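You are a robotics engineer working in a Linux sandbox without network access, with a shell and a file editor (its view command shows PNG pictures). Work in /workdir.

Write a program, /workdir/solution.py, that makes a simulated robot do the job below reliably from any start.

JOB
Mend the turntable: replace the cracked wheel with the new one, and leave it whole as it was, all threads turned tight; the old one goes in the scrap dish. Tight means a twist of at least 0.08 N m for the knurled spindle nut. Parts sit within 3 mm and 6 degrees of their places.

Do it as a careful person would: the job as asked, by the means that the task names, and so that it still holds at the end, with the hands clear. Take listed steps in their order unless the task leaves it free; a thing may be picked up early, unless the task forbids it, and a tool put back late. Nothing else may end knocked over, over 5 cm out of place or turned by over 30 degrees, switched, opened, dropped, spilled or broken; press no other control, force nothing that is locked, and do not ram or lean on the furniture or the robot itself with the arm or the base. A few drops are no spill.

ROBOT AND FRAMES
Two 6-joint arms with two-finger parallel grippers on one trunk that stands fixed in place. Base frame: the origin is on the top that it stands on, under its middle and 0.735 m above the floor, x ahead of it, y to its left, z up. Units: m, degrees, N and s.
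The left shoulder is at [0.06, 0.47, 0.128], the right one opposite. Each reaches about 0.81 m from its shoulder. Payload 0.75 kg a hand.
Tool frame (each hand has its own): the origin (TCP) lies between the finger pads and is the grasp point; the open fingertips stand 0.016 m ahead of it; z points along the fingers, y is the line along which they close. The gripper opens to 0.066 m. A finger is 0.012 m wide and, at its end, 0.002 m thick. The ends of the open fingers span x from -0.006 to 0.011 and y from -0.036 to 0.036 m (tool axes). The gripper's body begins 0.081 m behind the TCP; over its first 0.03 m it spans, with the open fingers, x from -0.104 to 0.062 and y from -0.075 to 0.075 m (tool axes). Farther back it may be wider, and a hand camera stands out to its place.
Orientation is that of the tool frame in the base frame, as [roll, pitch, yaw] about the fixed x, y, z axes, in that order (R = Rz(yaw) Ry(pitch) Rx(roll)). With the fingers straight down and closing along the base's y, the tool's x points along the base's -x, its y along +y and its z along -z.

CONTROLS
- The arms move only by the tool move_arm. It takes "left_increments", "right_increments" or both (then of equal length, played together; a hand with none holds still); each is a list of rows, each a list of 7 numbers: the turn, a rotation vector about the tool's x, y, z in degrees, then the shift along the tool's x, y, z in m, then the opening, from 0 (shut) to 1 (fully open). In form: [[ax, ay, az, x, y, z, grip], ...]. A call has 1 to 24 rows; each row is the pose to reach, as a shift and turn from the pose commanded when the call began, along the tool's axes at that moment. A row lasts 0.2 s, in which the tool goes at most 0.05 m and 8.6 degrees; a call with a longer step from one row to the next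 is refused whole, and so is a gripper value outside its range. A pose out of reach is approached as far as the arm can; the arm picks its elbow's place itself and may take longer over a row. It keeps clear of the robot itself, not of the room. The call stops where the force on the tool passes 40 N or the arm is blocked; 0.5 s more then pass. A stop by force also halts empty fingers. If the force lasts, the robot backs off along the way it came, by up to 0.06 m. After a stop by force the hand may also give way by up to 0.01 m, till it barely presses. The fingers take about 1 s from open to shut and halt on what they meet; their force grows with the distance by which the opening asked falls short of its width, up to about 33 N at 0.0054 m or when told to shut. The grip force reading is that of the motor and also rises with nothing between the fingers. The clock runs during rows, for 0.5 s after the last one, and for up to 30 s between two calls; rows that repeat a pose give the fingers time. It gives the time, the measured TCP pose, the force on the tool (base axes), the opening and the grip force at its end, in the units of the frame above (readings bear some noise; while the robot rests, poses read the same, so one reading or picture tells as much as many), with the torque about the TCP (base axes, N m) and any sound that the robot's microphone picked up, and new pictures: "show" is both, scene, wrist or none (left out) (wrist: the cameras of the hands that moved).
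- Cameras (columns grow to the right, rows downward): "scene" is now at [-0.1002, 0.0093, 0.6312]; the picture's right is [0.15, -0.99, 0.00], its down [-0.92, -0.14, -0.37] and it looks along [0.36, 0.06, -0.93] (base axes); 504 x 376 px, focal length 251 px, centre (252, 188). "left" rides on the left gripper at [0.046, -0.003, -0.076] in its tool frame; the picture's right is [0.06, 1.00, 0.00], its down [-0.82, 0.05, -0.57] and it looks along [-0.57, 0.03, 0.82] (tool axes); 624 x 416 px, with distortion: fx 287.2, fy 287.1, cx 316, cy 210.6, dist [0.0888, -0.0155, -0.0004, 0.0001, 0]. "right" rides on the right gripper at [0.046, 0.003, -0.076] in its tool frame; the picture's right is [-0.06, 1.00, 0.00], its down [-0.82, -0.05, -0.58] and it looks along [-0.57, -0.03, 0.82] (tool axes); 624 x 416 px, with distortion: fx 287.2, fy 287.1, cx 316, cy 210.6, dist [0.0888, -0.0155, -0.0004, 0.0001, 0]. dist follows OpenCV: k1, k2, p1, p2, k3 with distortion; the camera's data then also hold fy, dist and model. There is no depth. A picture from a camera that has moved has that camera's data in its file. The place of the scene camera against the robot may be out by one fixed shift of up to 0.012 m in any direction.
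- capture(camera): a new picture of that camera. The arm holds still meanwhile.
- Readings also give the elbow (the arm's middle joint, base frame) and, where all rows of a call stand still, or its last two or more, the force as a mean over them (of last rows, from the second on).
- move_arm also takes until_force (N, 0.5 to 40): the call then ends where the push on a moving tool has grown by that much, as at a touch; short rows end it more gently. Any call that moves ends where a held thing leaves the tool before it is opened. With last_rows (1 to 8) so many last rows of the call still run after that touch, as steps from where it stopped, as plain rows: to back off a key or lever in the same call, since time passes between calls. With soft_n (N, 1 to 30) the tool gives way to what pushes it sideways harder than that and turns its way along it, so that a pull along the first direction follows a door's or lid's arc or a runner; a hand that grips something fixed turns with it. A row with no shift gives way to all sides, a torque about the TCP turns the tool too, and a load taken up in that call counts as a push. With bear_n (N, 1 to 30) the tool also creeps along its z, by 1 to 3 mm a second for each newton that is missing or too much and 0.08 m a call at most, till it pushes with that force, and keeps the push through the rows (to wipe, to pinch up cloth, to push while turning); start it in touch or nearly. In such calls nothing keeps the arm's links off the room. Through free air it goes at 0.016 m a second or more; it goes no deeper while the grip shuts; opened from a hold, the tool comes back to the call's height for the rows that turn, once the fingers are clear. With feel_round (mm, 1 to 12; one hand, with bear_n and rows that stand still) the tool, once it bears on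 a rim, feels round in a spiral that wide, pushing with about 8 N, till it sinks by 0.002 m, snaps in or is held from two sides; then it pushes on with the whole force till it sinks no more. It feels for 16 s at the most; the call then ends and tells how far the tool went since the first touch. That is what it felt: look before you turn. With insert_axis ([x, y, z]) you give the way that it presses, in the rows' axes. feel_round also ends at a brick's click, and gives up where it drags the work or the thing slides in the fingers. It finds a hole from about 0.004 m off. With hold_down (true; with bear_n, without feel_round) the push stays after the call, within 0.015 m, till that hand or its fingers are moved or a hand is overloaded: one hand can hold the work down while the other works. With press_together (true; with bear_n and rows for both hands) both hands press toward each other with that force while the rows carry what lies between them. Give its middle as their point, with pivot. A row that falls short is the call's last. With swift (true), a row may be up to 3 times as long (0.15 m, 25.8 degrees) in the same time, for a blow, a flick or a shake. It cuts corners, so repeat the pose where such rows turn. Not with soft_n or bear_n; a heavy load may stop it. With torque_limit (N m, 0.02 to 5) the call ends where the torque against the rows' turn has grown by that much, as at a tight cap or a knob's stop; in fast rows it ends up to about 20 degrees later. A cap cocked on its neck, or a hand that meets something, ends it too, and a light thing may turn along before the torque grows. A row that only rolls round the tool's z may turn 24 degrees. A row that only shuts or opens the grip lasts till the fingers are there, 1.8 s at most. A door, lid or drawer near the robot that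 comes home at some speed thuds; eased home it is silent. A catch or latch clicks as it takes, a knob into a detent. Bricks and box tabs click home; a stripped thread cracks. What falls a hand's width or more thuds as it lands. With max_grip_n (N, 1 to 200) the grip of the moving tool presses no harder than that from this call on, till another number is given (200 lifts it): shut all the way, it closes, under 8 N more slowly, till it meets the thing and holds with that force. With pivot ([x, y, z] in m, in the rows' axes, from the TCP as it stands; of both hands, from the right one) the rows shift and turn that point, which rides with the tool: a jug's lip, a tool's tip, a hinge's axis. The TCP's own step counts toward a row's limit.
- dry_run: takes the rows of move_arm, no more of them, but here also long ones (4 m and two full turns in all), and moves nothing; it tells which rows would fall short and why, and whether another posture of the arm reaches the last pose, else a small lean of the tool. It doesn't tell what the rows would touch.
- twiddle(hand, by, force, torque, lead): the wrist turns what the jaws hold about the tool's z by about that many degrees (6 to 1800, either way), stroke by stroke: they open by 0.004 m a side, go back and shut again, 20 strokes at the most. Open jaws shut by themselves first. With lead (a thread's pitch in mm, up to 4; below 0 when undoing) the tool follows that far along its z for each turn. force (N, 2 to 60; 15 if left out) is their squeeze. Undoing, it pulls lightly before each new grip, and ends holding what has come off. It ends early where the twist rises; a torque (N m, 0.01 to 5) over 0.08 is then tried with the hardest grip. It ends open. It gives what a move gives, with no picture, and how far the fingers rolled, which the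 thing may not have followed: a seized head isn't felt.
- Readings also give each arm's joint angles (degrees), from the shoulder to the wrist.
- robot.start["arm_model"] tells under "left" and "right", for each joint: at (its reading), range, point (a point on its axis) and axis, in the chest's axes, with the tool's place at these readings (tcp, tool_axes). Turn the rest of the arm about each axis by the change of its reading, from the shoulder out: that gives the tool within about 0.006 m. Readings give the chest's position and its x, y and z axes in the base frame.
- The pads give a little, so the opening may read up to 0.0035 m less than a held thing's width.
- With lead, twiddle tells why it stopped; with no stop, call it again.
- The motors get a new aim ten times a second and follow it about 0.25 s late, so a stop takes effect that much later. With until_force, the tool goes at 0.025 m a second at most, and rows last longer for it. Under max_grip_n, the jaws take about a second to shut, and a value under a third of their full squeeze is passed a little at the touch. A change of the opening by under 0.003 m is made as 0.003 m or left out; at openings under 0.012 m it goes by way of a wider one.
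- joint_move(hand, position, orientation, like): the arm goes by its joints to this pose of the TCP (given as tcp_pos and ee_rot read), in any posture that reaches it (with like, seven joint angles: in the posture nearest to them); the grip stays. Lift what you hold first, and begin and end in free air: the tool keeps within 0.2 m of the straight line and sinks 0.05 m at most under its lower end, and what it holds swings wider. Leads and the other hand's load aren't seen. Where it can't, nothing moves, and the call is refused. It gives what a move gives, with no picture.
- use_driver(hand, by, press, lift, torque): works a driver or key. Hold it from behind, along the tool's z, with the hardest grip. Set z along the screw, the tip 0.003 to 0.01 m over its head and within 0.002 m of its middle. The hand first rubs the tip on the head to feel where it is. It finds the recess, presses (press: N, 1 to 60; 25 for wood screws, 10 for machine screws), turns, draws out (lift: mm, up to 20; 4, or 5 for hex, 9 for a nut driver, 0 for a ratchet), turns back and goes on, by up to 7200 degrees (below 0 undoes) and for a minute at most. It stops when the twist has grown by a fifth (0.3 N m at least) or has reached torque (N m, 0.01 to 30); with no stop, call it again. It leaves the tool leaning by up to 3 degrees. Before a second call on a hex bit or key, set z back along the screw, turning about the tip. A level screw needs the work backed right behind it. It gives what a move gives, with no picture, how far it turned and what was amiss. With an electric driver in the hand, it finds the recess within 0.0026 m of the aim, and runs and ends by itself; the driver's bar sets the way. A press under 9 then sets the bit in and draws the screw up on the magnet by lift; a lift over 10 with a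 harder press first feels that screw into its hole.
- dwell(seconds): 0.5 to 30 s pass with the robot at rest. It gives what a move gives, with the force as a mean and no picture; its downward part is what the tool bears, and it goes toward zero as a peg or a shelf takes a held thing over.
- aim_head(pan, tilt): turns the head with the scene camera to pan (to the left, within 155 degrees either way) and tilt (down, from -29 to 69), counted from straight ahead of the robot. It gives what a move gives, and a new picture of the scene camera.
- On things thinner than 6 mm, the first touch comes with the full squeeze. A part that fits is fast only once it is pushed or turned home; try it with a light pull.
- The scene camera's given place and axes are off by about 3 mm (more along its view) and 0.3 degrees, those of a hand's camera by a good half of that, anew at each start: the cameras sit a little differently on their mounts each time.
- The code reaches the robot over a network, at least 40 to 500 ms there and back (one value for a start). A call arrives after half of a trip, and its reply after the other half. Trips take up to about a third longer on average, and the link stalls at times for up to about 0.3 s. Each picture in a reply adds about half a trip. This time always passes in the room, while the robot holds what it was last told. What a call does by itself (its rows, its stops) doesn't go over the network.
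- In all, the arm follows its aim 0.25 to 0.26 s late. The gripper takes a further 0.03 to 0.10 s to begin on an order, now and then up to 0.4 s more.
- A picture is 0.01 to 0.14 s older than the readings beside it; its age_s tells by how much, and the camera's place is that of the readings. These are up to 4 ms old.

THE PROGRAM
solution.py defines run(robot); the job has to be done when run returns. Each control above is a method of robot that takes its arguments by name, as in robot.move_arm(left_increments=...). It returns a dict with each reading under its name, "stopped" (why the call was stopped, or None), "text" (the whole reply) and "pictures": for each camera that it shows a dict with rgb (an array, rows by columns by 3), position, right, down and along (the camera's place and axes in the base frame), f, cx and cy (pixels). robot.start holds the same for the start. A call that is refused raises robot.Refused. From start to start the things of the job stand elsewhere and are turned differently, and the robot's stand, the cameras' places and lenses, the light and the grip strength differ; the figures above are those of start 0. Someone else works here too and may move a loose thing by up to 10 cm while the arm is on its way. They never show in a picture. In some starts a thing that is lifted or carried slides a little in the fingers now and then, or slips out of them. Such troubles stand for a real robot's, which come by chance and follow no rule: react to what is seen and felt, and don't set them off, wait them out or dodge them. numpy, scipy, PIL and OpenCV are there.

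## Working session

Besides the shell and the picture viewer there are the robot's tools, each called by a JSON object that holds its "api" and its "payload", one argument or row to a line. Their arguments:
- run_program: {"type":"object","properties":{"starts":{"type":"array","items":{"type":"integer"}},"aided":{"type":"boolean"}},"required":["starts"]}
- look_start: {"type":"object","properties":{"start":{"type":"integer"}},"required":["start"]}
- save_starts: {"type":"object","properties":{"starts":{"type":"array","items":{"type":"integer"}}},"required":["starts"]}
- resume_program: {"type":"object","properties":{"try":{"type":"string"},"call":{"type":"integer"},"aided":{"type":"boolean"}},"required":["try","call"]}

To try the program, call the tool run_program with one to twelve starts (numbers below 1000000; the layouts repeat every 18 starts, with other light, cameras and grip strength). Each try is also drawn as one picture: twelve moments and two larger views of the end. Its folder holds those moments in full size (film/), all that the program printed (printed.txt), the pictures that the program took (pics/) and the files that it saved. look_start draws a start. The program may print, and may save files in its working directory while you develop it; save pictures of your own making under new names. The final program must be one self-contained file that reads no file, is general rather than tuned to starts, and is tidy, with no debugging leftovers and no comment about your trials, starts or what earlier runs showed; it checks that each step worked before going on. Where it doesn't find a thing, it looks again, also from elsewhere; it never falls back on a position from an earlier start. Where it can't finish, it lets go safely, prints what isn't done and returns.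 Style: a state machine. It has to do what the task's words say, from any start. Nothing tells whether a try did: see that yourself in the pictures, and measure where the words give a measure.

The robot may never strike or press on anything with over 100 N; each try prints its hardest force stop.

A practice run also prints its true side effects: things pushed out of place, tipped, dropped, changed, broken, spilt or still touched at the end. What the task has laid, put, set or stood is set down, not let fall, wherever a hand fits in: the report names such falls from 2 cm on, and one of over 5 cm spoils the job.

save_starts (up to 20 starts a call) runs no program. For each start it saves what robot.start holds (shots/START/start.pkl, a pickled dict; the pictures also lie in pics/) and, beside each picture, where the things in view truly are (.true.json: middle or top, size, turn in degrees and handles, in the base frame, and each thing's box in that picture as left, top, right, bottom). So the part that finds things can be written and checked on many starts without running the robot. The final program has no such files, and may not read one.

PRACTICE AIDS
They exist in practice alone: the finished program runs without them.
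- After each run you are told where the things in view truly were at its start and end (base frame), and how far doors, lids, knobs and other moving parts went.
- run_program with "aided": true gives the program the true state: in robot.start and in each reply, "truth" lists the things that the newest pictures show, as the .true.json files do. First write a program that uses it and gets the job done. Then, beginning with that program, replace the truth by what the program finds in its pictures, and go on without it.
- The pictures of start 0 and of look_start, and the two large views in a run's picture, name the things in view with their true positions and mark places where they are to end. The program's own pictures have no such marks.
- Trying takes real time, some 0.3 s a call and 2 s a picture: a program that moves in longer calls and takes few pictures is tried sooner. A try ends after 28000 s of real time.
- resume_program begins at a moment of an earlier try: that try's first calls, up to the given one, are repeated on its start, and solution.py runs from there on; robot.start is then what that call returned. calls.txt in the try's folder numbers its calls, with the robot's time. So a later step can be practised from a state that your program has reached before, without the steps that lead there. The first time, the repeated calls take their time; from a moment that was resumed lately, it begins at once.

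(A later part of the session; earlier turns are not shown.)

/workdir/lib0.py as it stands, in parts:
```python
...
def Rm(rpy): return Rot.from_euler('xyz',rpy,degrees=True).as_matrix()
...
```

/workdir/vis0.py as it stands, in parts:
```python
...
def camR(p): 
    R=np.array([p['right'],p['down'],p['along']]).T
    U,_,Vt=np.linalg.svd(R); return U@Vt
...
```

{"api": "run_program", "payload": {
  "starts": [0],
  "aided": true
}}

```text
start 0: the program ran to its end; ended at 104 s after 93 calls; force stops 0; side effects: none; picture: runs/012_start0/film.png
truly, at the start (base frame, m): turntable middle [0.194, -0.124, 0.054], turned 102.0 degrees; new wheel middle [0.25, 0.163, 0.017], turned 80.0 degrees; platter middle [0.201, -0.158, 0.08], turned 102.0 degrees; record weight middle [0.201, -0.158, 0.117], turned 102.0 degrees; turntable scrap top [0.0, 0.194, 0.004], turned 73.0 degrees; spares tray middle [0.222, 0.203, 0.006], turned 80.0 degrees
truly, at the end (base frame, m): turntable middle [0.194, -0.124, 0.054], turned 102.0 degrees; new wheel middle [0.25, 0.163, 0.017], turned 80.0 degrees; platter middle [0.201, -0.158, 0.08], turned 102.0 degrees; record weight middle [0.201, -0.158, 0.117], turned 102.0 degrees; turntable scrap top [0.0, 0.194, 0.004], turned 73.0 degrees; turntable leaflet middle [-0.192, -0.088, 0.133], turned 93.0 degrees; scrap dish middle [0.0, 0.194, 0.011], turned 73.0 degrees; spares tray middle [0.222, 0.203, 0.006], turned 80.0 degrees
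go right t 3.3 pos [ 0.2  -0.25  0.25] err [-0.4  0.3  0.1] F [4.4, 6.6, 8.5] T [-0.26, 0.22, -0.03] w 0.0659 0.0 stop None
go right t 5.2 pos [ 0.06 -0.17  0.2 ] err [ 1.6 -4.2 -4.1] F [0.8, -12.1, -4.9] T [-0.31, 0.07, -0.03] w 0.0659 0.0 stop None
1mm [ 0.  -0.7 -0.8 -1.3  0.1  0.4  0.7  0.4 -0.1  0.5  0.   0.3 -0.5 -0.5 -0.1 -0.7]
.37mm [0.  1.2 0.9 1.5 1.2 1.3 1.4 1.5 1.6 1.5 1.1 1.9 1.6 1.2 0.8 1.9 1.5 1.1 1.  2. ]
0 [0.  0.  0.  0.  0.  0.  0.  0.  0.  0.  0.  0.1]
1mm 5rows [ 0.  -0.2 -0.5  0.1 -0.5 -0.1  0.2 -0.7 -0.6  0.5  1.1  0.3]
1mm until [ 0.   0.1  0.2  0.1 -0.8 -0.6 -0.3 -0.2  0.3  0.8  0.  -0.3]
dwell [[0.1171, -0.173, 0.1968], [0.1171, -0.173, 0.1968], [0.1171, -0.173, 0.1968], [0.1171, -0.173, 0.1968], [0.1171, -0.1729, 0.1968], [0.1171, -0.1729, 0.1968]]
[0.1171, -0.1729, 0.1968] [-179.3, -0.6, -90.0] [-3.01, -10.82, -5.02] [-0.11, 0.03, -0.04] [array([ 113.9, -218.3,  273.4]), array([ 113.9, -218.3,  273.4])]
[0.1171, -0.1729, 0.1969] [-179.3, -0.6, -90.0] [-2.84, -10.8, -4.9] [-0.12, 0.04, 0.0] [array([ 113.9, -218.3,  273.4]), array([ 113.9, -218.3,  273.4])]
[0.1171, -0.1729, 0.1969] [-179.3, -0.6, -90.0] [-3.23, -10.88, -5.02] [-0.18, 0.05, -0.02] [array([ 113.9, -218.2,  273.4]), array([ 113.9, -218.2,  273.4])]
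[0.1171, -0.1729, 0.1969] [-179.3, -0.6, -90.0] [-3.09, -10.74, -4.81] [-0.16, 0.06, -0.01] [array([ 113.9, -218.2,  273.4]), array([ 113.9, -218.2,  273.4])]
```

```bash
cd /workdir && ls && cat kin.py && cat lib0.py
```

```text
ba0.pkl
e1.py
fit0.py
kin.py
lib0.py
mont.py
mount.pkl
pics
runs
shots
solution.py
start0
t1.py
t2.py
t3.py
t4.py
v
vis0.py
import numpy as np
from scipy.spatial.transform import Rotation as Rot
def rot(axis,deg): return Rot.from_rotvec(np.asarray(axis,float)*np.radians(deg)).as_matrix()
def chain(side,q):
    """side=+1 left, -1 right; q six joints (deg). returns points, axes, tcp, R"""
    pts=[];axs=[]
    p=np.array([0.06,0.47*side,0.128]); R=np.eye(3)
    for off,ax,a in zip(([0,0,0],[0,0,0],[0.05955,0,0.3],[0,0,0.2],[0,0,0.1],[0,0,0.1047]),([0,0,-side],[0,1,0],[0,1,0],[0,0,-side],[0,1,0],[0,0,-side]),q):
        p=p+R@np.array(off,float); pts.append(p); axs.append(R@np.array(ax,float)); R=R@rot(ax,a)
    return np.array(pts),np.array(axs),p+R@[0,0,0.095],R
def jac(side,q):
    P,Ax,t,R=chain(side,q)
    return np.vstack([np.cross(Ax,t-P).T,Ax.T]),t,R
def ik(side,p,R,q0):
    q=np.array(q0,float)
    for i in range(30):
        J,t,Rq=jac(side,q)
        e=np.r_[p-t,Rot.from_matrix(R@Rq.T).as_rotvec()]
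        d=np.degrees(np.linalg.solve(J.T@J+1e-8*np.eye(6),J.T@e)); 
        q+=d*min(1,20/max(np.abs(d).max(),1e-9))
        if np.abs(d).max()<1e-5: break
    return q
def q6(r,h): return np.delete(np.array(r[h+'_joint angles'],float),2)
import numpy as np, cv2, pickle, math
from scipy.spatial.transform import Rotation as Rot
def Rm(rpy): return Rot.from_euler('xyz',rpy,degrees=True).as_matrix()
def rpy(R): return Rot.from_matrix(R).as_euler('xyz',degrees=True)
DOWN=np.diag([-1.,1,-1])
def Rz(a): return Rot.from_euler('z',a,degrees=True).as_matrix()
def Ry(a): return Rot.from_euler('y',a,degrees=True).as_matrix()
def Rx(a): return Rot.from_euler('x',a,degrees=True).as_matrix()
class A:
    def __init__(s,robot):
        s.r=robot; s.last=robot.start; s.log=[]; s.grip={'left':1,'right':1}
        s.cmd={h:s.pose(h) for h in ('left','right')}
    def pose(s,h): return np.array(s.last[h+'_tcp_pos']),Rm(s.last[h+'_ee_rot'])
    def note(s,tag,r,h=None):
        s.last={**s.last,**r}
        s.log.append((tag,r,dict(s.cmd)))
        if h:
            p,R=s.pose(h); cp,cR=s.cmd[h]
            print(tag,h,'t',r.get('time_s'),'pos',p,'err',np.round((p-cp)*1000,1),'F',r.get(h+'_ft_force'),'T',r.get(h+'_torque'),'w',r.get(h+'_grip_width'),r.get(h+'_grasp_force'),'stop',r.get('stopped'))
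    def go(s,h,p=None,R=None,grip=None,step=0.03,astep=7,hold=0,tag='go',**kw):
        p0,R0=s.cmd[h]
        p=p0 if p is None else np.array(p,float); R=R0 if R is None else R
        if grip is not None: s.grip[h]=grip
        rv=Rot.from_matrix(R0.T@R).as_rotvec(degrees=True)
        n=max(1,int(np.ceil(max(np.linalg.norm(p-p0)/step,np.linalg.norm(rv)/astep))))
        poses=[(p0+(p-p0)*k/n,R0@Rot.from_rotvec(rv*k/n,degrees=True).as_matrix()) for k in range(1,n+1)]
        poses+=[poses[-1]]*hold
        while poses:
            ch,poses=poses[:24],poses[24:]
            p0,R0=s.cmd[h]
            rows=[[*map(float,Rot.from_matrix(R0.T@Rk).as_rotvec(degrees=True)),*map(float,R0.T@(pk-p0)),float(s.grip[h])] for pk,Rk in ch]
            r=s.r.move_arm(**{h+'_increments':rows},**kw)
            s.cmd[h]=ch[-1]
            s.note(tag,r,h)
            if r['stopped']:
                s.cmd[h]=s.pose(h); break
        return r
    def cap(s,c,tag='cap'):
        r=s.r.capture(camera=c); s.note(tag,r); return r['pictures'][c]
    def save(s,n='log.pkl'): pickle.dump(s.log,open(n,'wb'))
def fine(a,h,p,R,n=3,tag='fine'):
    p=np.array(p,float)
    a.go(h,p,R,tag=tag)
    for i in range(n):
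        pm,Rm_=a.pose(h); e=p-pm
        if np.linalg.norm(e)<0.001: break
        a.go(h,a.cmd[h][0]+e,tag=tag)
def tr(r,*names):
    for t in r.get('truth') or []:
        if any(n in t['name'] for n in names) and 'centre' in t: print('   TRUE',t['name'],t['centre'],t['size'],'yaw',t['yaw'],'tilt',t['tilt'],t['foot_top_z'])
def roll(a,h,deg,dz=0,astep=15,tag='roll',**kw):
    n=int(np.ceil(abs(deg)/astep)); assert n<=24
    rows=[[0,0,deg*k/n,0,0,dz*k/n,float(a.grip[h])] for k in range(1,n+1)]
    r=a.r.move_arm(**{h+'_increments':rows},**kw)
    p,R=a.cmd[h]; a.cmd[h]=(p+R[:,2]*dz,R@Rz(deg))
    a.note(tag,r,h)
    if r['stopped']: a.cmd[h]=a.pose(h)
    return r
```

```bash
cd /workdir && cat vis0.py fit0.py t3.py t4.py; nproc; free -g
```

```text
import numpy as np, cv2, pickle, json
from mont import mont
def camR(p): 
    R=np.array([p['right'],p['down'],p['along']]).T
    U,_,Vt=np.linalg.svd(R); return U@Vt
def proj(p,X,R=None,t=None):
    R=camR(p) if R is None else R; t=np.array(p['position']) if t is None else t
    c=(np.asarray(X)-t)@R
    x=c[...,0]/c[...,2]; y=c[...,1]/c[...,2]
    if 'dist' in p:
        k1,k2,p1,p2,k3=p['dist']; r2=x*x+y*y; d=1+k1*r2+k2*r2*r2+k3*r2**3
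        x,y=x*d+2*p1*x*y+p2*(r2+2*x*x), y*d+p1*(r2+2*y*y)+2*p2*x*y
    return np.stack([p['f']*x+p['cx'],p.get('fy',p['f'])*y+p['cy']],-1)
def ortho(p,z,x0,x1,y0,y1,res,R=None,t=None):
    xs=np.arange(x1,x0,-res); ys=np.arange(y1,y0,-res)
    X=np.stack(np.broadcast_arrays(xs[:,None],ys[None,:],z),-1)
    uv=proj(p,X,R,t).astype(np.float32)
    return cv2.remap(p['rgb'],uv[...,0],uv[...,1],cv2.INTER_LINEAR)
import numpy as np, cv2, pickle, json
from scipy.spatial.transform import Rotation as Rot
from scipy.ndimage import map_coordinates
from scipy.optimize import least_squares
from vis0 import *
from lib0 import Rm,Rz,DOWN
from kin import *
np.set_printoptions(precision=2,suppress=True,linewidth=200)
def circle(c,r,n=60,sign=1):
    a=np.arange(n)*2*np.pi/n; d=np.c_[np.cos(a),np.sin(a),0*a]
    return np.array(c)+r*d,np.c_[-d[:,1],d[:,0],0*a],d*sign
def line(p,q,out,n=30):
    s=(np.arange(n)[:,None]+.5)/n; p=np.array(p,float);q=np.array(q,float)
    return p+s*(q-p),np.tile((q-p)/np.linalg.norm(q-p),(n,1)),np.tile(np.array(out,float),(n,1))
def hidden(X,cam,cyls):
    h=np.zeros(len(X),bool)
    for cx,cy,r,z0,z1 in cyls:
        d=cam-X; lo=np.clip((z0-X[:,2])/d[:,2],0,1); hi=np.clip((z1-X[:,2])/d[:,2],0,1)
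        o=X[:,:2]-[cx,cy]; t=np.clip(-(o*d[:,:2]).sum(1)/(d[:,:2]**2).sum(1),lo,hi)
        h|=(np.linalg.norm(o+t[:,None]*d[:,:2],axis=1)<r)&(hi>lo+1e-6)
    return h
def normals(p,X,T,N,R,t):
    uv=proj(p,X,R,t); tt=proj(p,X+T*1e-4,R,t)-uv; n=np.c_[tt[:,1],-tt[:,0]]; n/=np.linalg.norm(n,axis=1)[:,None]
    s=np.sign(((proj(p,X+N*1e-4,R,t)-uv)*n).sum(1))
    return uv,n*s[:,None]
def search(img,uv,n,rng,thr=0.15):
    """img: one channel, expected to rise along n"""
    s=np.arange(-rng-1.5,rng+1.6,0.5)
    P=uv[:,None]+s[None,:,None]*n[:,None]; tg=np.c_[-n[:,1],n[:,0]][:,None]
    v=sum(map_coordinates(img,[(P+k*tg)[...,1],(P+k*tg)[...,0]],order=1,mode='nearest') for k in(-1,0,1))/3
    g=v[:,4:]-v[:,:-4]; rel=g/(v[:,4:]+v[:,:-4]+20); s=s[2:-2]
    pk=np.zeros_like(g,bool); pk[:,1:-1]=(g[:,1:-1]>=g[:,:-2])&(g[:,1:-1]>g[:,2:])
    sc=np.where(pk,rel,0)*np.exp(-0.5*(s/(rng*0.9))**2)
    k=np.clip(sc.argmax(1),1,len(s)-2); i=np.arange(len(k))
    a,b,c=g[i,k-1],g[i,k],g[i,k+1]
    d=s[k]+0.25*(a-c)/np.minimum(a-2*b+c,-1e-6)
    return d,(rel[i,k]>thr)&pk[i,k]
def loadrun(run):
    L=pickle.load(open(f'runs/{run}/log.pkl','rb')); out=[]; last={}
    for tag,r,cmd in L:
        last={**last,**r}
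        for c,p in (r.get('pictures') or {}).items():
            if c!='scene' and c+'_tcp_pos' in last: out.append(dict(p=p,h=c,r=dict(last),run=run,cmd=cmd[c]))
    return out
MOUNT=pickle.load(open('mount.pkl','rb'))
FG=np.array([[8.2,.14,15.84],[-1.7,-.19,14.96],[-22.1,5.56,-40],[14.8,17.96,-20]])/1000
def fingers(w):
    out=[]
    for s in(-1,1):
        A,B,C,D=(FG+[0,w/2,0])*[1,s,1]
        out+=[line(A+.15*(B-A),A+.85*(B-A),[0,-s,0],8),line(B+.05*(C-B),C,[0,-s,0],25),line(A+.05*(D-A),A+.8*(D-A),[1,0,1],20)]
    return [np.vstack(a) for a in zip(*out)]
def fmask(Xt,w,c,m=0.025):
    ab=lambda X:np.c_[(c[0]-X[:,0]),X[:,1]-c[1]]/np.maximum(X[:,2]-c[2],1e-4)[:,None]
    a,b=ab(Xt).T; h=np.zeros(len(a),bool)
    for s in(-1,1):
        A,B,C,D=(FG+[0,w/2,0])*[1,s,1]; P=ab(np.array([A,B,C,C+.4*(C-B),D]))*[1,s]
        h|=(s*b>np.interp(a,P[:4,0],P[:4,1])-m)&(a>np.interp(s*b,P[[0,4],1],P[[0,4],0])-m)
    return h
def mountfit(h,views):
    x=np.zeros(6); cam=lambda d:(MOUNT[h][0]@Rot.from_rotvec(d[3:],degrees=True).as_matrix(),MOUNT[h][1]+d[:3]/1000)
    for rng in(20,12,6,3):
        meas=[]
        for p,w in views:
            X,T,N=fingers(w); uv,n=normals(p,X,T,N,*cam(x)); d,ok=search(p['rgb'].astype(float).mean(2),uv,n,rng,0.3); ok&=uv[:,1]<410
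            meas.append((p,X[ok],(uv+d[:,None]*n)[ok],n[ok]))
        f=lambda x:np.concatenate([((proj(p,X,*cam(x))-q)*n).sum(1)/.5 for p,X,q,n in meas]+[x/[1.7,1.7,1.7,.17,.17,.17]])
        x=least_squares(f,x,loss='cauchy',f_scale=rng/2).x
    return cam(x)
def readpose(v):
    p=v['p']; R0,t0=MOUNT[v['h']]; R=camR(p)@R0.T; return R,np.array(p['position'])-R@t0
from fit0 import *
from scipy.sparse import lil_matrix
M=pickle.load(open('mount.pkl','rb'))
obs=[(0,v['h'],v['r'][v['h']+'_grip_width'],v['p']) for v in loadrun('010_start0')[:12]]
for s in range(1,18):
    st=pickle.load(open(f'shots/{s}/start.pkl','rb'))
    for h in('left','right'): obs.append((s,h,0.0659,st['pictures'][h]))
keys=sorted({(s,h) for s,h,_,_ in obs})
g0=np.array([8.6,0,17.7,-1.7,0.2,18.8,-10,0,15,25.])
def fingers(g,w):
    out=[]
    for s in(-1,1):
        P=lambda x,dy,z:np.array([x,s*(w*500+dy),z])/1000
        A,B,C,D=P(*g[:3]),P(*g[3:6]),P(g[6],g[7],-40),P(g[8],g[9],-20)
        out+=[line(A+.15*(B-A),A+.85*(B-A),[0,-s,0],8),line(B+.05*(C-B),C,[0,-s,0],25),line(A+.05*(D-A),A+.8*(D-A),[1,0,1],20)]
    return [np.vstack(a) for a in zip(*out)]
def cam(h,d): return M[h][0]@Rot.from_rotvec(d[3:],degrees=True).as_matrix(),M[h][1]+d[:3]/1000
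x=np.r_[g0,np.zeros(6*len(keys))]
for it,rng in enumerate([30,20,14,10,6,4,3,3]):
    meas=[]
    use=obs[:12] if it<2 else obs
    for s,h,w,p in use:
        k=keys.index((s,h)); R,t=cam(h,x[10+6*k:16+6*k]); X,T,N=fingers(x[:10],w)
        uv,n=normals(p,X,T,N,R,t); d,ok=search(p['rgb'].astype(float).mean(2),uv,n,rng,0.3)
        ok&=(uv[:,0]>5)&(uv[:,0]<619)&(uv[:,1]<410)
        meas.append((k,h,w,p,ok,(uv+d[:,None]*n)[ok],n[ok]))
    def f(x):
        r=[((proj(p,fingers(x[:10],w)[0][ok],*cam(h,x[10+6*k:16+6*k]))-q)*n).sum(1)/0.5 for k,h,w,p,ok,q,n in meas]
        return np.concatenate(r+[(x[10:].reshape(-1,6)/[1.7,1.7,1.7,.17,.17,.17]).ravel()])
    n=len(f(x)); S=lil_matrix((n,len(x))); i=0
    for k,h,w,p,ok,q,nn in meas: S[i:i+ok.sum(),:10]=1; S[i:i+ok.sum(),10+6*k:16+6*k]=1; i+=ok.sum()
    for j in range(len(x)-10): S[i+j,10+j]=1
    r=least_squares(f,x,jac_sparsity=S,loss='soft_l1' if it<4 else 'cauchy',f_scale=2,x_scale='jac',max_nfev=40,tr_options=dict(atol=1e-10,btol=1e-10)); x=r.x
    print(rng,x[:10],np.median(np.abs(r.fun[:i]))*.5,i)
D=x[10:].reshape(-1,6)
for h in('left','right'):
    d=D[[k[1]==h for k in keys]]; print(h,d.mean(0),d.std(0)); print(d[:4])
ims=[]
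for j in(1,8,15,20):
    k,h,w,p,ok,q,n=meas[j]; im=(255*(p['rgb'][...,::-1]/255.)**0.6).astype(np.uint8).copy()
    for u in proj(p,fingers(x[:10],w)[0],*cam(h,x[10+6*k:16+6*k])): cv2.circle(im,tuple(np.int32(np.round(u))),1,(0,0,255),-1)
    ims.append(im[100:])
mont(ims,'v/a.png',2,1)
from fit0 import *
from scipy.sparse import lil_matrix
Vm=loadrun('010_start0')
Rc,tc=mountfit('right',[(v['p'],v['r']['right_grip_width']) for v in Vm[1:12:2]])
V=[]
a=loadrun('003_start0'); V+=[(v,1) for v in a[:2]]
V+=[(v,1) for v in loadrun('004_start0')[-4:]]
V+=[(v,1) for v in loadrun('006_start0')]
a=loadrun('007_start0'); V+=[(v,1) for v in a[:5]]+[(v,0) for v in a[9:]]
V+=[(v,0) for v in loadrun('009_start0')[:7]]
names='zp u0 u1 v zm rm rh zn rn zw rw'.split()
g0=np.array([42,-101,171,101,86,84,18,112,11,118,26.])
def model(g,wt):
    zp,u0,u1,v,zm,rm,rh,zn,rn,zw,rw=g/1000
    F=[(circle([0,0,zm],rm,120),0)]
    F+=[(line([u0,s*v,zp],[u1,s*v,zp],[0,-s,0],50),0) for s in(-1,1)]+[(line([u0,-v,zp],[u0,v,zp],[1,0,0],40),0),(line([u1,-v,zp],[u1,v,zp],[-1,0,0],40),0)]
    if wt: F+=[(circle([0,0,zw],rw,40,-1),0)]
    else: F+=[(circle([0,0,.1],rh,40,-1),0),(circle([0,0,zn],rn,40,-1),1)]
    X,T,N=[np.vstack(a) for a in zip(*[f for f,c in F])]
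    return X,T,N,np.concatenate([[c]*len(f[0]) for f,c in F])
def pose(v,d):
    R,t=readpose(v); Rt=Rz(102).T; R=Rt@R; t=Rt@(t-[0.201,-0.158,0])
    return Rot.from_rotvec(d[3:],degrees=True).as_matrix()@R,t+d[:3]/1000
G=len(g0); x=np.r_[g0,np.zeros(6*len(V))]
for it,rng in enumerate([25,20,14,10,6,4,3,2,2]):
    meas=[]
    for k,(v,wt) in enumerate(V):
        p=v['p']; Rt,tt=pose(v,x[G+6*k:G+6+6*k]); R,t=Rt@Rc,tt+Rt@tc
        X,T,N,ch=model(x[:G],wt); uv,n=normals(p,X,T,N,R,t); rgb=p['rgb'].astype(float)
        d,ok=search(rgb[...,1],uv,n,rng,0.15); d2,ok2=search(np.maximum(rgb[...,0]-rgb[...,2],0),uv,n,rng,0.15); d=np.where(ch,d2,d); ok=np.where(ch,ok2,ok)
        ok&=(uv[:,0]>3)&(uv[:,0]<620)&(uv[:,1]<412)&(uv[:,1]>3)&(((X-t)@R)[:,2]>0.03)&~fmask((X-tt)@Rt,v['r']['right_grip_width'],tc)
        ok&=~hidden(X+[0,0,.0005],t,[(0,0,.09,.06,x[4]/1000-.0005)]+([(0,0,.0275,.1,x[9]/1000-.0005),(0,0,.016,.11,.134)] if wt else [(0,0,.012,.1,.1115)]))
        meas.append((k,v,wt,ok,(uv+d[:,None]*n)[ok],n[ok]))
    def f(x):
        r=[];Ms=[model(x[:G],w)[0] for w in(0,1)]
        for k,v,wt,ok,q,n in meas:
            Rt,tt=pose(v,x[G+6*k:G+6+6*k]); r.append(((proj(v['p'],Ms[wt][ok],Rt@Rc,tt+Rt@tc)-q)*n).sum(1)/0.5)
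        return np.concatenate(r+[(x[G:].reshape(-1,6)/[10,10,10,3,3,3]).ravel(),(x[:G]-g0)/(0.05 if it<1 else 5),[(x[7]-112)*10,(x[1]+x[2]-70)*3,(x[2]-x[1]-2*x[3]-70)*3]])
    n=len(f(x)); S=lil_matrix((n,len(x))); i=0
    for k,v,wt,ok,q,nn in meas: S[i:i+ok.sum(),:G]=1; S[i:i+ok.sum(),G+6*k:G+6+6*k]=1; i+=ok.sum()
    for j in range(len(x)-G): S[i+j,G+j]=1
    S[i+len(x)-G:,:G]=1
    r=least_squares(f,x,jac_sparsity=S,loss='soft_l1' if it<3 else 'cauchy',f_scale=2 if it<6 else 1,x_scale='jac',max_nfev=30,tr_options=dict(atol=1e-10,btol=1e-10)); x=r.x
    print(rng,x[:G],np.median(np.abs(r.fun[:i]))*.5,i)
print(names)
D=x[G:].reshape(-1,6); ims=[]; out=[]
for (k,v,wt,ok,q,n),d in zip(meas,D):
    print(v['run'][:3],q6(v['r'],'right'),Rz(102)@d[:3],Rz(102)@d[3:],ok.sum())
    out.append((v['r'],readpose(v),Rz(102)@d[:3],Rz(102)@d[3:]))
    if k in(0,4,6,len(V)-9,len(V)-8,len(V)-4):
        p=v['p'];im=(255*(p['rgb'][...,::-1]/255.)**0.6).astype(np.uint8).copy(); Rt,tt=pose(v,d)
        for u in proj(p,model(x[:G],wt)[0][ok],Rt@Rc,tt+Rt@tc): cv2.circle(im,tuple(np.int32(np.round(u))),1,(0,0,255),-1)
        ims.append(im)
mont(ims,'v/a.png',3,0.8); pickle.dump(out,open('ba0.pkl','wb'))
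2
               total        used        free      shared  buff/cache   available
Mem:               3           0           3           0           0           3
Swap:              0           0           0
```

```bash
cd /workdir && cat e1.py; cat mont.py; cat runs/007_start0/calls.txt | cut -c1-200; ls runs runs/012_start0; cat shots/3/pics/*scene*.true.json | head -c 3500
```

```text
np.set_printoptions(precision=2,suppress=True,linewidth=200)
def run(robot):
    a=A(robot); h='right'; sd=-1
    P=[0.06,-0.17,0.2]; R=Rz(90)@DOWN
    a.go(h,[0.2,-0.25,0.25],R); a.go(h,P,R)
    def step(d,n=1,hold=0,**kw):
        rows=[[0,0,0,0,d*k/n,0,1.0] for k in range(1,n+1)]; rows+=rows[-1:]*hold
        r=robot.move_arm(right_increments=rows,**kw); a.note('s',r); return r['right_tcp_pos'][0]*1000
    def ser(name,d,N,**kw):
        x=np.array([step(d,**kw) for i in range(N)]); print(name,np.round(x-x[0]-np.arange(N)*-d*1000,1))
    step(-0.01); ser('1mm',-0.001,16); ser('.37mm',-0.00037,20); ser('0',0,12); ser('1mm 5rows',-0.001,12,n=5,hold=2)
    ser('1mm until',-0.001,12,until_force=30)
    print('dwell',[robot.dwell(seconds=0.5)['right_tcp_pos'] for i in range(6)])
    for i in range(4):
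        r=robot.move_arm(right_increments=[[0,0,0,0,0,0,1]]*3); print(r['right_tcp_pos'],r['right_ee_rot'],r['right_mean force'],r['right_torque'],[np.round(robot.capture(camera='right')['pictures']['right']['position']*1000,1) for k in range(2)])
import sys,cv2,numpy as np
def mont(files,out,cols=3,scale=1):
    ims=[cv2.imread(f) if isinstance(f,str) else f for f in files]
    ims=[cv2.resize(i,None,fx=scale,fy=scale,interpolation=cv2.INTER_CUBIC if scale>1 else cv2.INTER_AREA) for i in ims]
    h=max(i.shape[0] for i in ims);w=max(i.shape[1] for i in ims)
    rows=(len(ims)+cols-1)//cols
    M=np.zeros((rows*h,cols*w,3),np.uint8)
    for k,i in enumerate(ims):
        M[k//cols*h:k//cols*h+i.shape[0],k%cols*w:k%cols*w+i.shape[1]]=i
    cv2.imwrite(out,M)
if __name__=='__main__':
    mont(sys.argv[4:],sys.argv[1],int(sys.argv[2]),float(sys.argv[3]))
1 3.6 s move_arm
2 3.9 s capture
3 5.5 s move_arm
4 6.5 s move_arm
5 6.7 s capture
6 7.8 s move_arm
7 8.7 s move_arm
8 9.0 s capture
9 10.0 s move_arm
10 10.3 s capture
11 12.3 s move_arm
12 12.6 s capture
13 13.9 s move_arm
14 14.1 s capture
15 14.5 s capture
16 16.9 s move_arm
17 18.5 s move_arm
18 18.7 s capture
19 21.2 s move_arm
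20 21.4 s capture
21 23.3 s move_arm
22 23.5 s capture
23 25.6 s move_arm
24 27.9 s move_arm
25 28.1 s capture
26 29.4 s move_arm
27 29.6 s capture
28 34.7 s move_arm
29 35.6 s move_arm
30 35.9 s capture
31 37.3 s move_arm
32 37.6 s capture
33 43.2 s move_arm
34 44.2 s move_arm
runs:
002_start1
003_start0
004_start0
005_start0
006_start0
007_start0
008_start0
009_start0
010_start0
011_start0
011_start6
012_start0

runs/012_start0:
calls.txt
film
film.png
pics
printed.txt
solution.py
{"time_s": 0.0, "things": [{"name": "turntable", "centre": [0.213, -0.07, 0.054], "size": [0.28, 0.21, 0.108], "yaw": 81.0, "tilt": 0, "foot_top_z": [0.0, 0.108], "box": [231, 181, 330, 263]}, {"name": "new wheel", "centre": [0.264, 0.187, 0.017], "size": [0.044, 0.044, 0.009], "yaw": 88.0, "tilt": 0, "foot_top_z": [0.012, 0.021], "box": [200, 195, 213, 208]}, {"name": "platter", "centre": [0.208, -0.104, 0.08], "size": [0.176, 0.176, 0.04], "yaw": 81.0, "tilt": 0, "foot_top_z": [0.06, 0.1], "box": [266, 188, 327, 245]}, {"name": "record weight", "centre": [0.208, -0.104, 0.117], "size": [0.052, 0.052, 0.034], "yaw": 81.0, "tilt": 0, "foot_top_z": [0.1, 0.134], "box": [288, 200, 307, 219]}, {"name": "turntable scrap", "top": [0.069, 0.175, 0.004], "size": [0.104, 0.094], "yaw": 96.0}, {"name": "spares tray", "centre": [0.23, 0.223, 0.006], "size": [0.17, 0.17, 0.012], "yaw": 88.0, "tilt": 0, "foot_top_z": [0.0, 0.012], "box": [162, 188, 224, 237]}, {"name": "scrap dish", "centre": [0.069, 0.175, 0.011], "size": [0.11, 0.1, 0.022], "yaw": 96.0, "tilt": 0, "foot_top_z": [0.0, 0.022], "box": [176, 242, 218, 279]}]}
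```

View /workdir/start0/pics/000_scene.png

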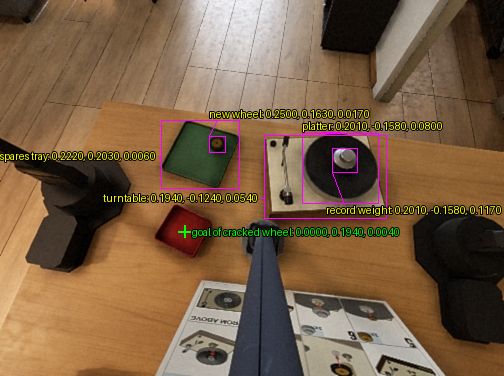

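```bash
cd /workdir && ls runs/007_start0/pics | grep png | tr '\n' ' '; ls runs/009_start0/pics | grep png | tr '\n' ' '; ls v; cat runs/007_start0/solution.py | tail -40
```

```text
000_left.png 000_right.png 000_scene.png 002_right.png 006_right.png 009_right.png 011_right.png 014_right.png 016_right.png 017_scene.png 020_right.png 023_right.png 025_right.png 029_right.png 031_right.png 035_right.png 037_right.png 035_right.png 038_right.png 040_right.png 042_right.png 045_right.png 054_right.png 058_right.png 062_right.png 068_right.png 075_right.png 082_right.png 089_right.png 096_right.png 102_right.png 109_right.png a.png
b.png
            rows=[[*map(float,Rot.from_matrix(R0.T@Rk).as_rotvec(degrees=True)),*map(float,R0.T@(pk-p0)),float(s.grip[h])] for pk,Rk in ch]
            r=s.r.move_arm(**{h+'_increments':rows},**kw)
            s.cmd[h]=ch[-1]
            s.note(tag,r,h)
            if r['stopped']:
                print(r['text']); s.cmd[h]=s.pose(h); break
        return r
    def cap(s,c,tag='cap'):
        r=s.r.capture(camera=c); s.note(tag,r); return r['pictures'][c]
    def save(s,n='log.pkl'): pickle.dump(s.log,open(n,'wb'))
def fine(a,h,p,R,n=3,tag='fine'):
    p=np.array(p,float)
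    a.go(h,p,R,tag=tag)
    for i in range(n):
        pm,Rm_=a.pose(h); e=p-pm
        if np.linalg.norm(e)<0.001: break
        a.go(h,a.cmd[h][0]+e,tag=tag)
def run(robot):
    a=A(robot)
    R=Rz(102)@DOWN
    C=np.array([0.201,-0.158,0])
    a.go('right',C+[0,0,0.28],R); a.cap('right')
    fine(a,'right',C+[0,0,0.19],R); a.cap('right')
    fine(a,'right',C+[0,0,0.16],R); a.cap('right')
    a.go('right',a.cmd['right'][0]+[0,0,-0.025],R); a.cap('right')
    a.go('right',grip=0,hold=2); a.cap('right')
    a.go('right',C+[0,0,0.18],R); a.cap('right')
    r=robot.capture(camera='scene'); print(r['truth'])
    a.go('right',[0.0,-0.28,0.18],R)
    a.go('right',[0.0,-0.28,0.06],R); a.cap('right')
    a.go('right',[0.0,-0.28,0.02],R,until_force=6,step=0.004); a.cap('right')
    a.go('right',grip=1,hold=2); a.cap('right')
    a.go('right',[0.0,-0.28,0.2],R)
    for p,RR in [(C+[0,0,0.2],R),(C+[0,0,0.15],R),(C+[0,-0.03,0.15],Rz(90)@Ry(30)@DOWN),(C+[0,-0.05,0.13],Rz(90)@Ry(30)@DOWN)][:2]:
        a.go('right',p,RR); r=robot.capture(camera='right'); a.note('cap',r)
    print(r['truth'])
    a.go('right',[0.2,-0.2,0.17],Rz(-90)@Ry(30)@DOWN); a.cap('right')
    a.go('right',[0.2,-0.2,0.14],Rz(-90)@Ry(45)@DOWN); a.cap('right')
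    a.go('right',C+[0,0,0.2],R)
    a.save()
```

```bash
cd /workdir && python3 mont.py v/a.png 2 0.9 runs/007_start0/pics/002_right.png runs/007_start0/pics/029_right.png runs/007_start0/pics/031_right.png runs/007_start0/pics/035_right.png
```

```text
(no output)
```

View /workdir/v/a.png

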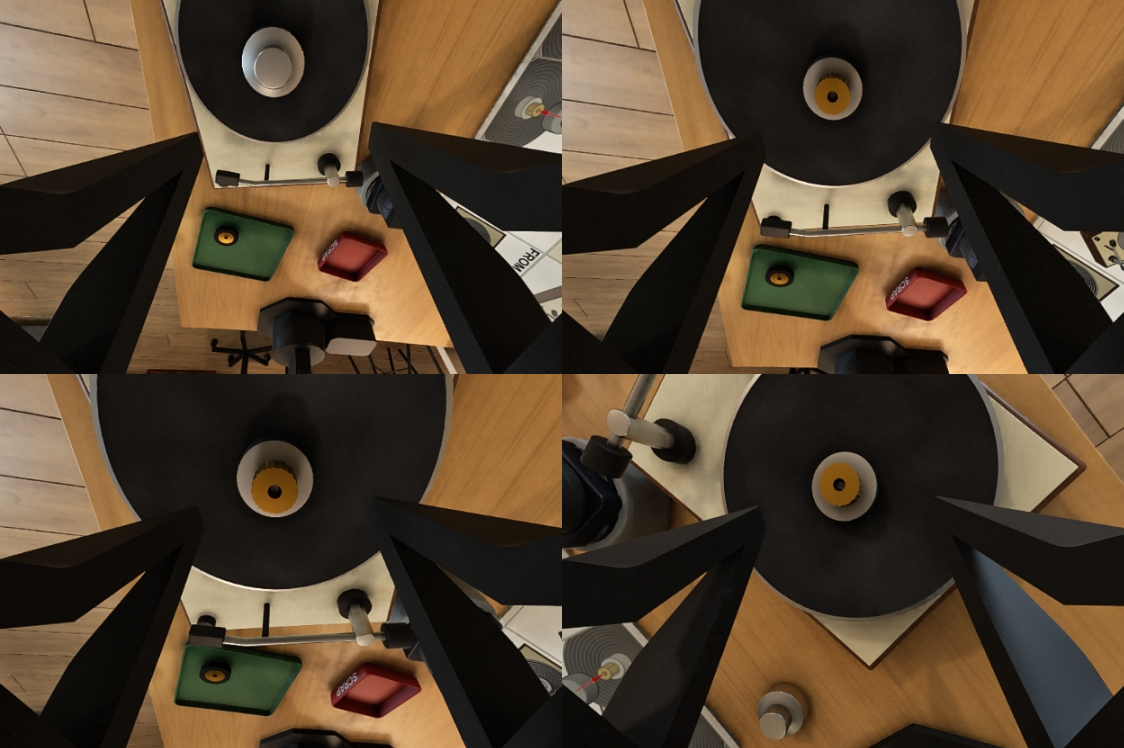

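```bash
cd /workdir && python3 - <<'E'
import pickle,numpy as np
from lib0 import *
from vis0 import camR
np.set_printoptions(precision=3,suppress=True,linewidth=200)
for s in (0,1,2,7):
    st=pickle.load(open(f'shots/{s}/start.pkl','rb'))
    if s==0:
        print({k:(v if k not in('pictures','arm_model','text') else '..') for k,v in st.items()})
        print({k:v for k,v in st['pictures']['left'].items() if k!='rgb'}); print({k:v for k,v in st['pictures']['scene'].items() if k!='rgb'})
        print([j['range'] for j in st['arm_model']['left']['joints']] if 'joints' in st['arm_model']['left'] else st['arm_model']['left'])
    for h in('left','right'):
        R=Rm(st[h+'_ee_rot']);p=st['pictures'][h]
        print(s,h,R.T@(np.array(p['position'])-st[h+'_tcp_pos'])*1000,Rot.from_matrix(R.T@camR(p)).as_rotvec(degrees=True),p['f'],p['cx'])
E
python3 mont.py v/a.png 4 0.6 $(for i in 1 2 4 5 7 8 10 11 13 14 16 17; do ls shots/$i/pics/*scene.png; done)
```

```text
{'stopped': None, 'text': '..', 'time_s': 0.0, 'left_tcp_pos': [0.3968, 0.4696, 0.2947], 'left_ee_rot': [179.9, -0.5, 179.8], 'left_ft_force': [-0.8, 0.3, -0.5], 'left_torque': [0.01, -0.05, -0.02], 'left_grip_width': 0.0659, 'left_grasp_force': 0.1, 'left_joint angles': [0.1, -2.7, 0.0, 80.4, -0.1, 102.9, -0.2], 'left_elbow': [0.1059, 0.47, 0.43], 'right_tcp_pos': [0.378, -0.4193, 0.2984], 'right_ee_rot': [-179.7, -0.7, 180.0], 'right_ft_force': [-0.7, 0.0, 0.1], 'right_torque': [0.05, 0.04, -0.02], 'right_grip_width': 0.0659, 'right_grasp_force': 0.0, 'right_joint angles': [9.2, -5.2, 0.0, 82.5, -0.1, 103.4, 9.1], 'right_elbow': [0.0912, -0.4651, 0.432], 'chest position': [0.0001, 0.0, 0.128], 'chest axes': [[1.0, -0.0002, 0.0], [0.0002, 1.0, 0.0], [0.0, 0.0, 1.0]], 'head pan, tilt': [8.8, 68.6], 'pictures':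 '..', 'arm_model': '..'}
{'position': array([0.352, 0.465, 0.372]), 'right': array([-0.058,  0.998,  0.004]), 'down': array([0.822, 0.046, 0.568]), 'along': array([ 0.567,  0.036, -0.823]), 'f': 287.2, 'cx': 316.0, 'cy': 210.6, 'fy': 287.1, 'dist': array([ 0.089, -0.015, -0.   ,  0.   ,  0.   ]), 'model': 'radial', 'age_s': 0.046}
{'position': array([-0.1  ,  0.009,  0.631]), 'right': array([ 0.153, -0.988,  0.   ]), 'down': array([-0.92 , -0.143, -0.365]), 'along': array([ 0.361,  0.056, -0.931]), 'f': 251.4, 'cx': 252.0, 'cy': 188.0, 'age_s': 0.037}
{'at': [0.12, -2.69, 0.0, 80.39, -0.12, 102.86, -0.15], 'range': [[-175.0, 175.0], [-104.0, 70.0], [0.0, 0.0], [2.0, 178.0], [-175.0, 175.0], [-105.0, 126.0], [-175.0, 175.0]], 'point': [[0.06, 0.47, -0.048], [0.06, 0.47, 0.0], [0.06, 0.47, 0.0], [0.1054, 0.4699, 0.3025], [0.3008, 0.4695, 0.3451], [0.3985, 0.4693, 0.3664], [0.3975, 0.4695, 0.2617]], 'axis': [[0.0, 0.0, -1.0], [0.0022, 1.0, 0.0], [0.0, 0.0, 0.0], [0.0022, 1.0, 0.0], [-0.977, 0.0021, -0.213], [0.0017, 1.0, 0.002], [0.0098, -0.002, 1.0]], 'slides': [False, False, False, False, False, False, False], 'tcp': [0.3967, 0.4697, 0.1667], 'tool_axes': [[-1.0, 0.0036, 0.009], [0.0036, 1.0, 0.002], [-0.009, 0.002, -1.0]]}
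0 left [ 45.558  -4.322 -76.913] [-28.183 -26.382  83.556] 287.2 316.0
0 right [ 45.931   2.502 -75.959] [-27.067 -28.466  90.095] 287.2 316.0
1 left [ 45.528  -4.405 -76.953] [-28.024 -26.398  83.555] 287.2 316.0
1 right [ 46.173   2.688 -76.321] [-26.841 -28.458  90.172] 287.2 316.0
2 left [ 45.867  -4.07  -77.25 ] [-28.086 -26.4    83.591] 287.2 316.0
2 right [ 46.265   2.404 -76.029] [-26.849 -28.536  90.201] 287.2 316.0
7 left [ 45.573  -4.526 -76.976] [-28.112 -26.489  83.608] 287.2 316.0
7 right [ 45.936   2.592 -75.801] [-26.918 -28.534  90.229] 287.2 316.0
```

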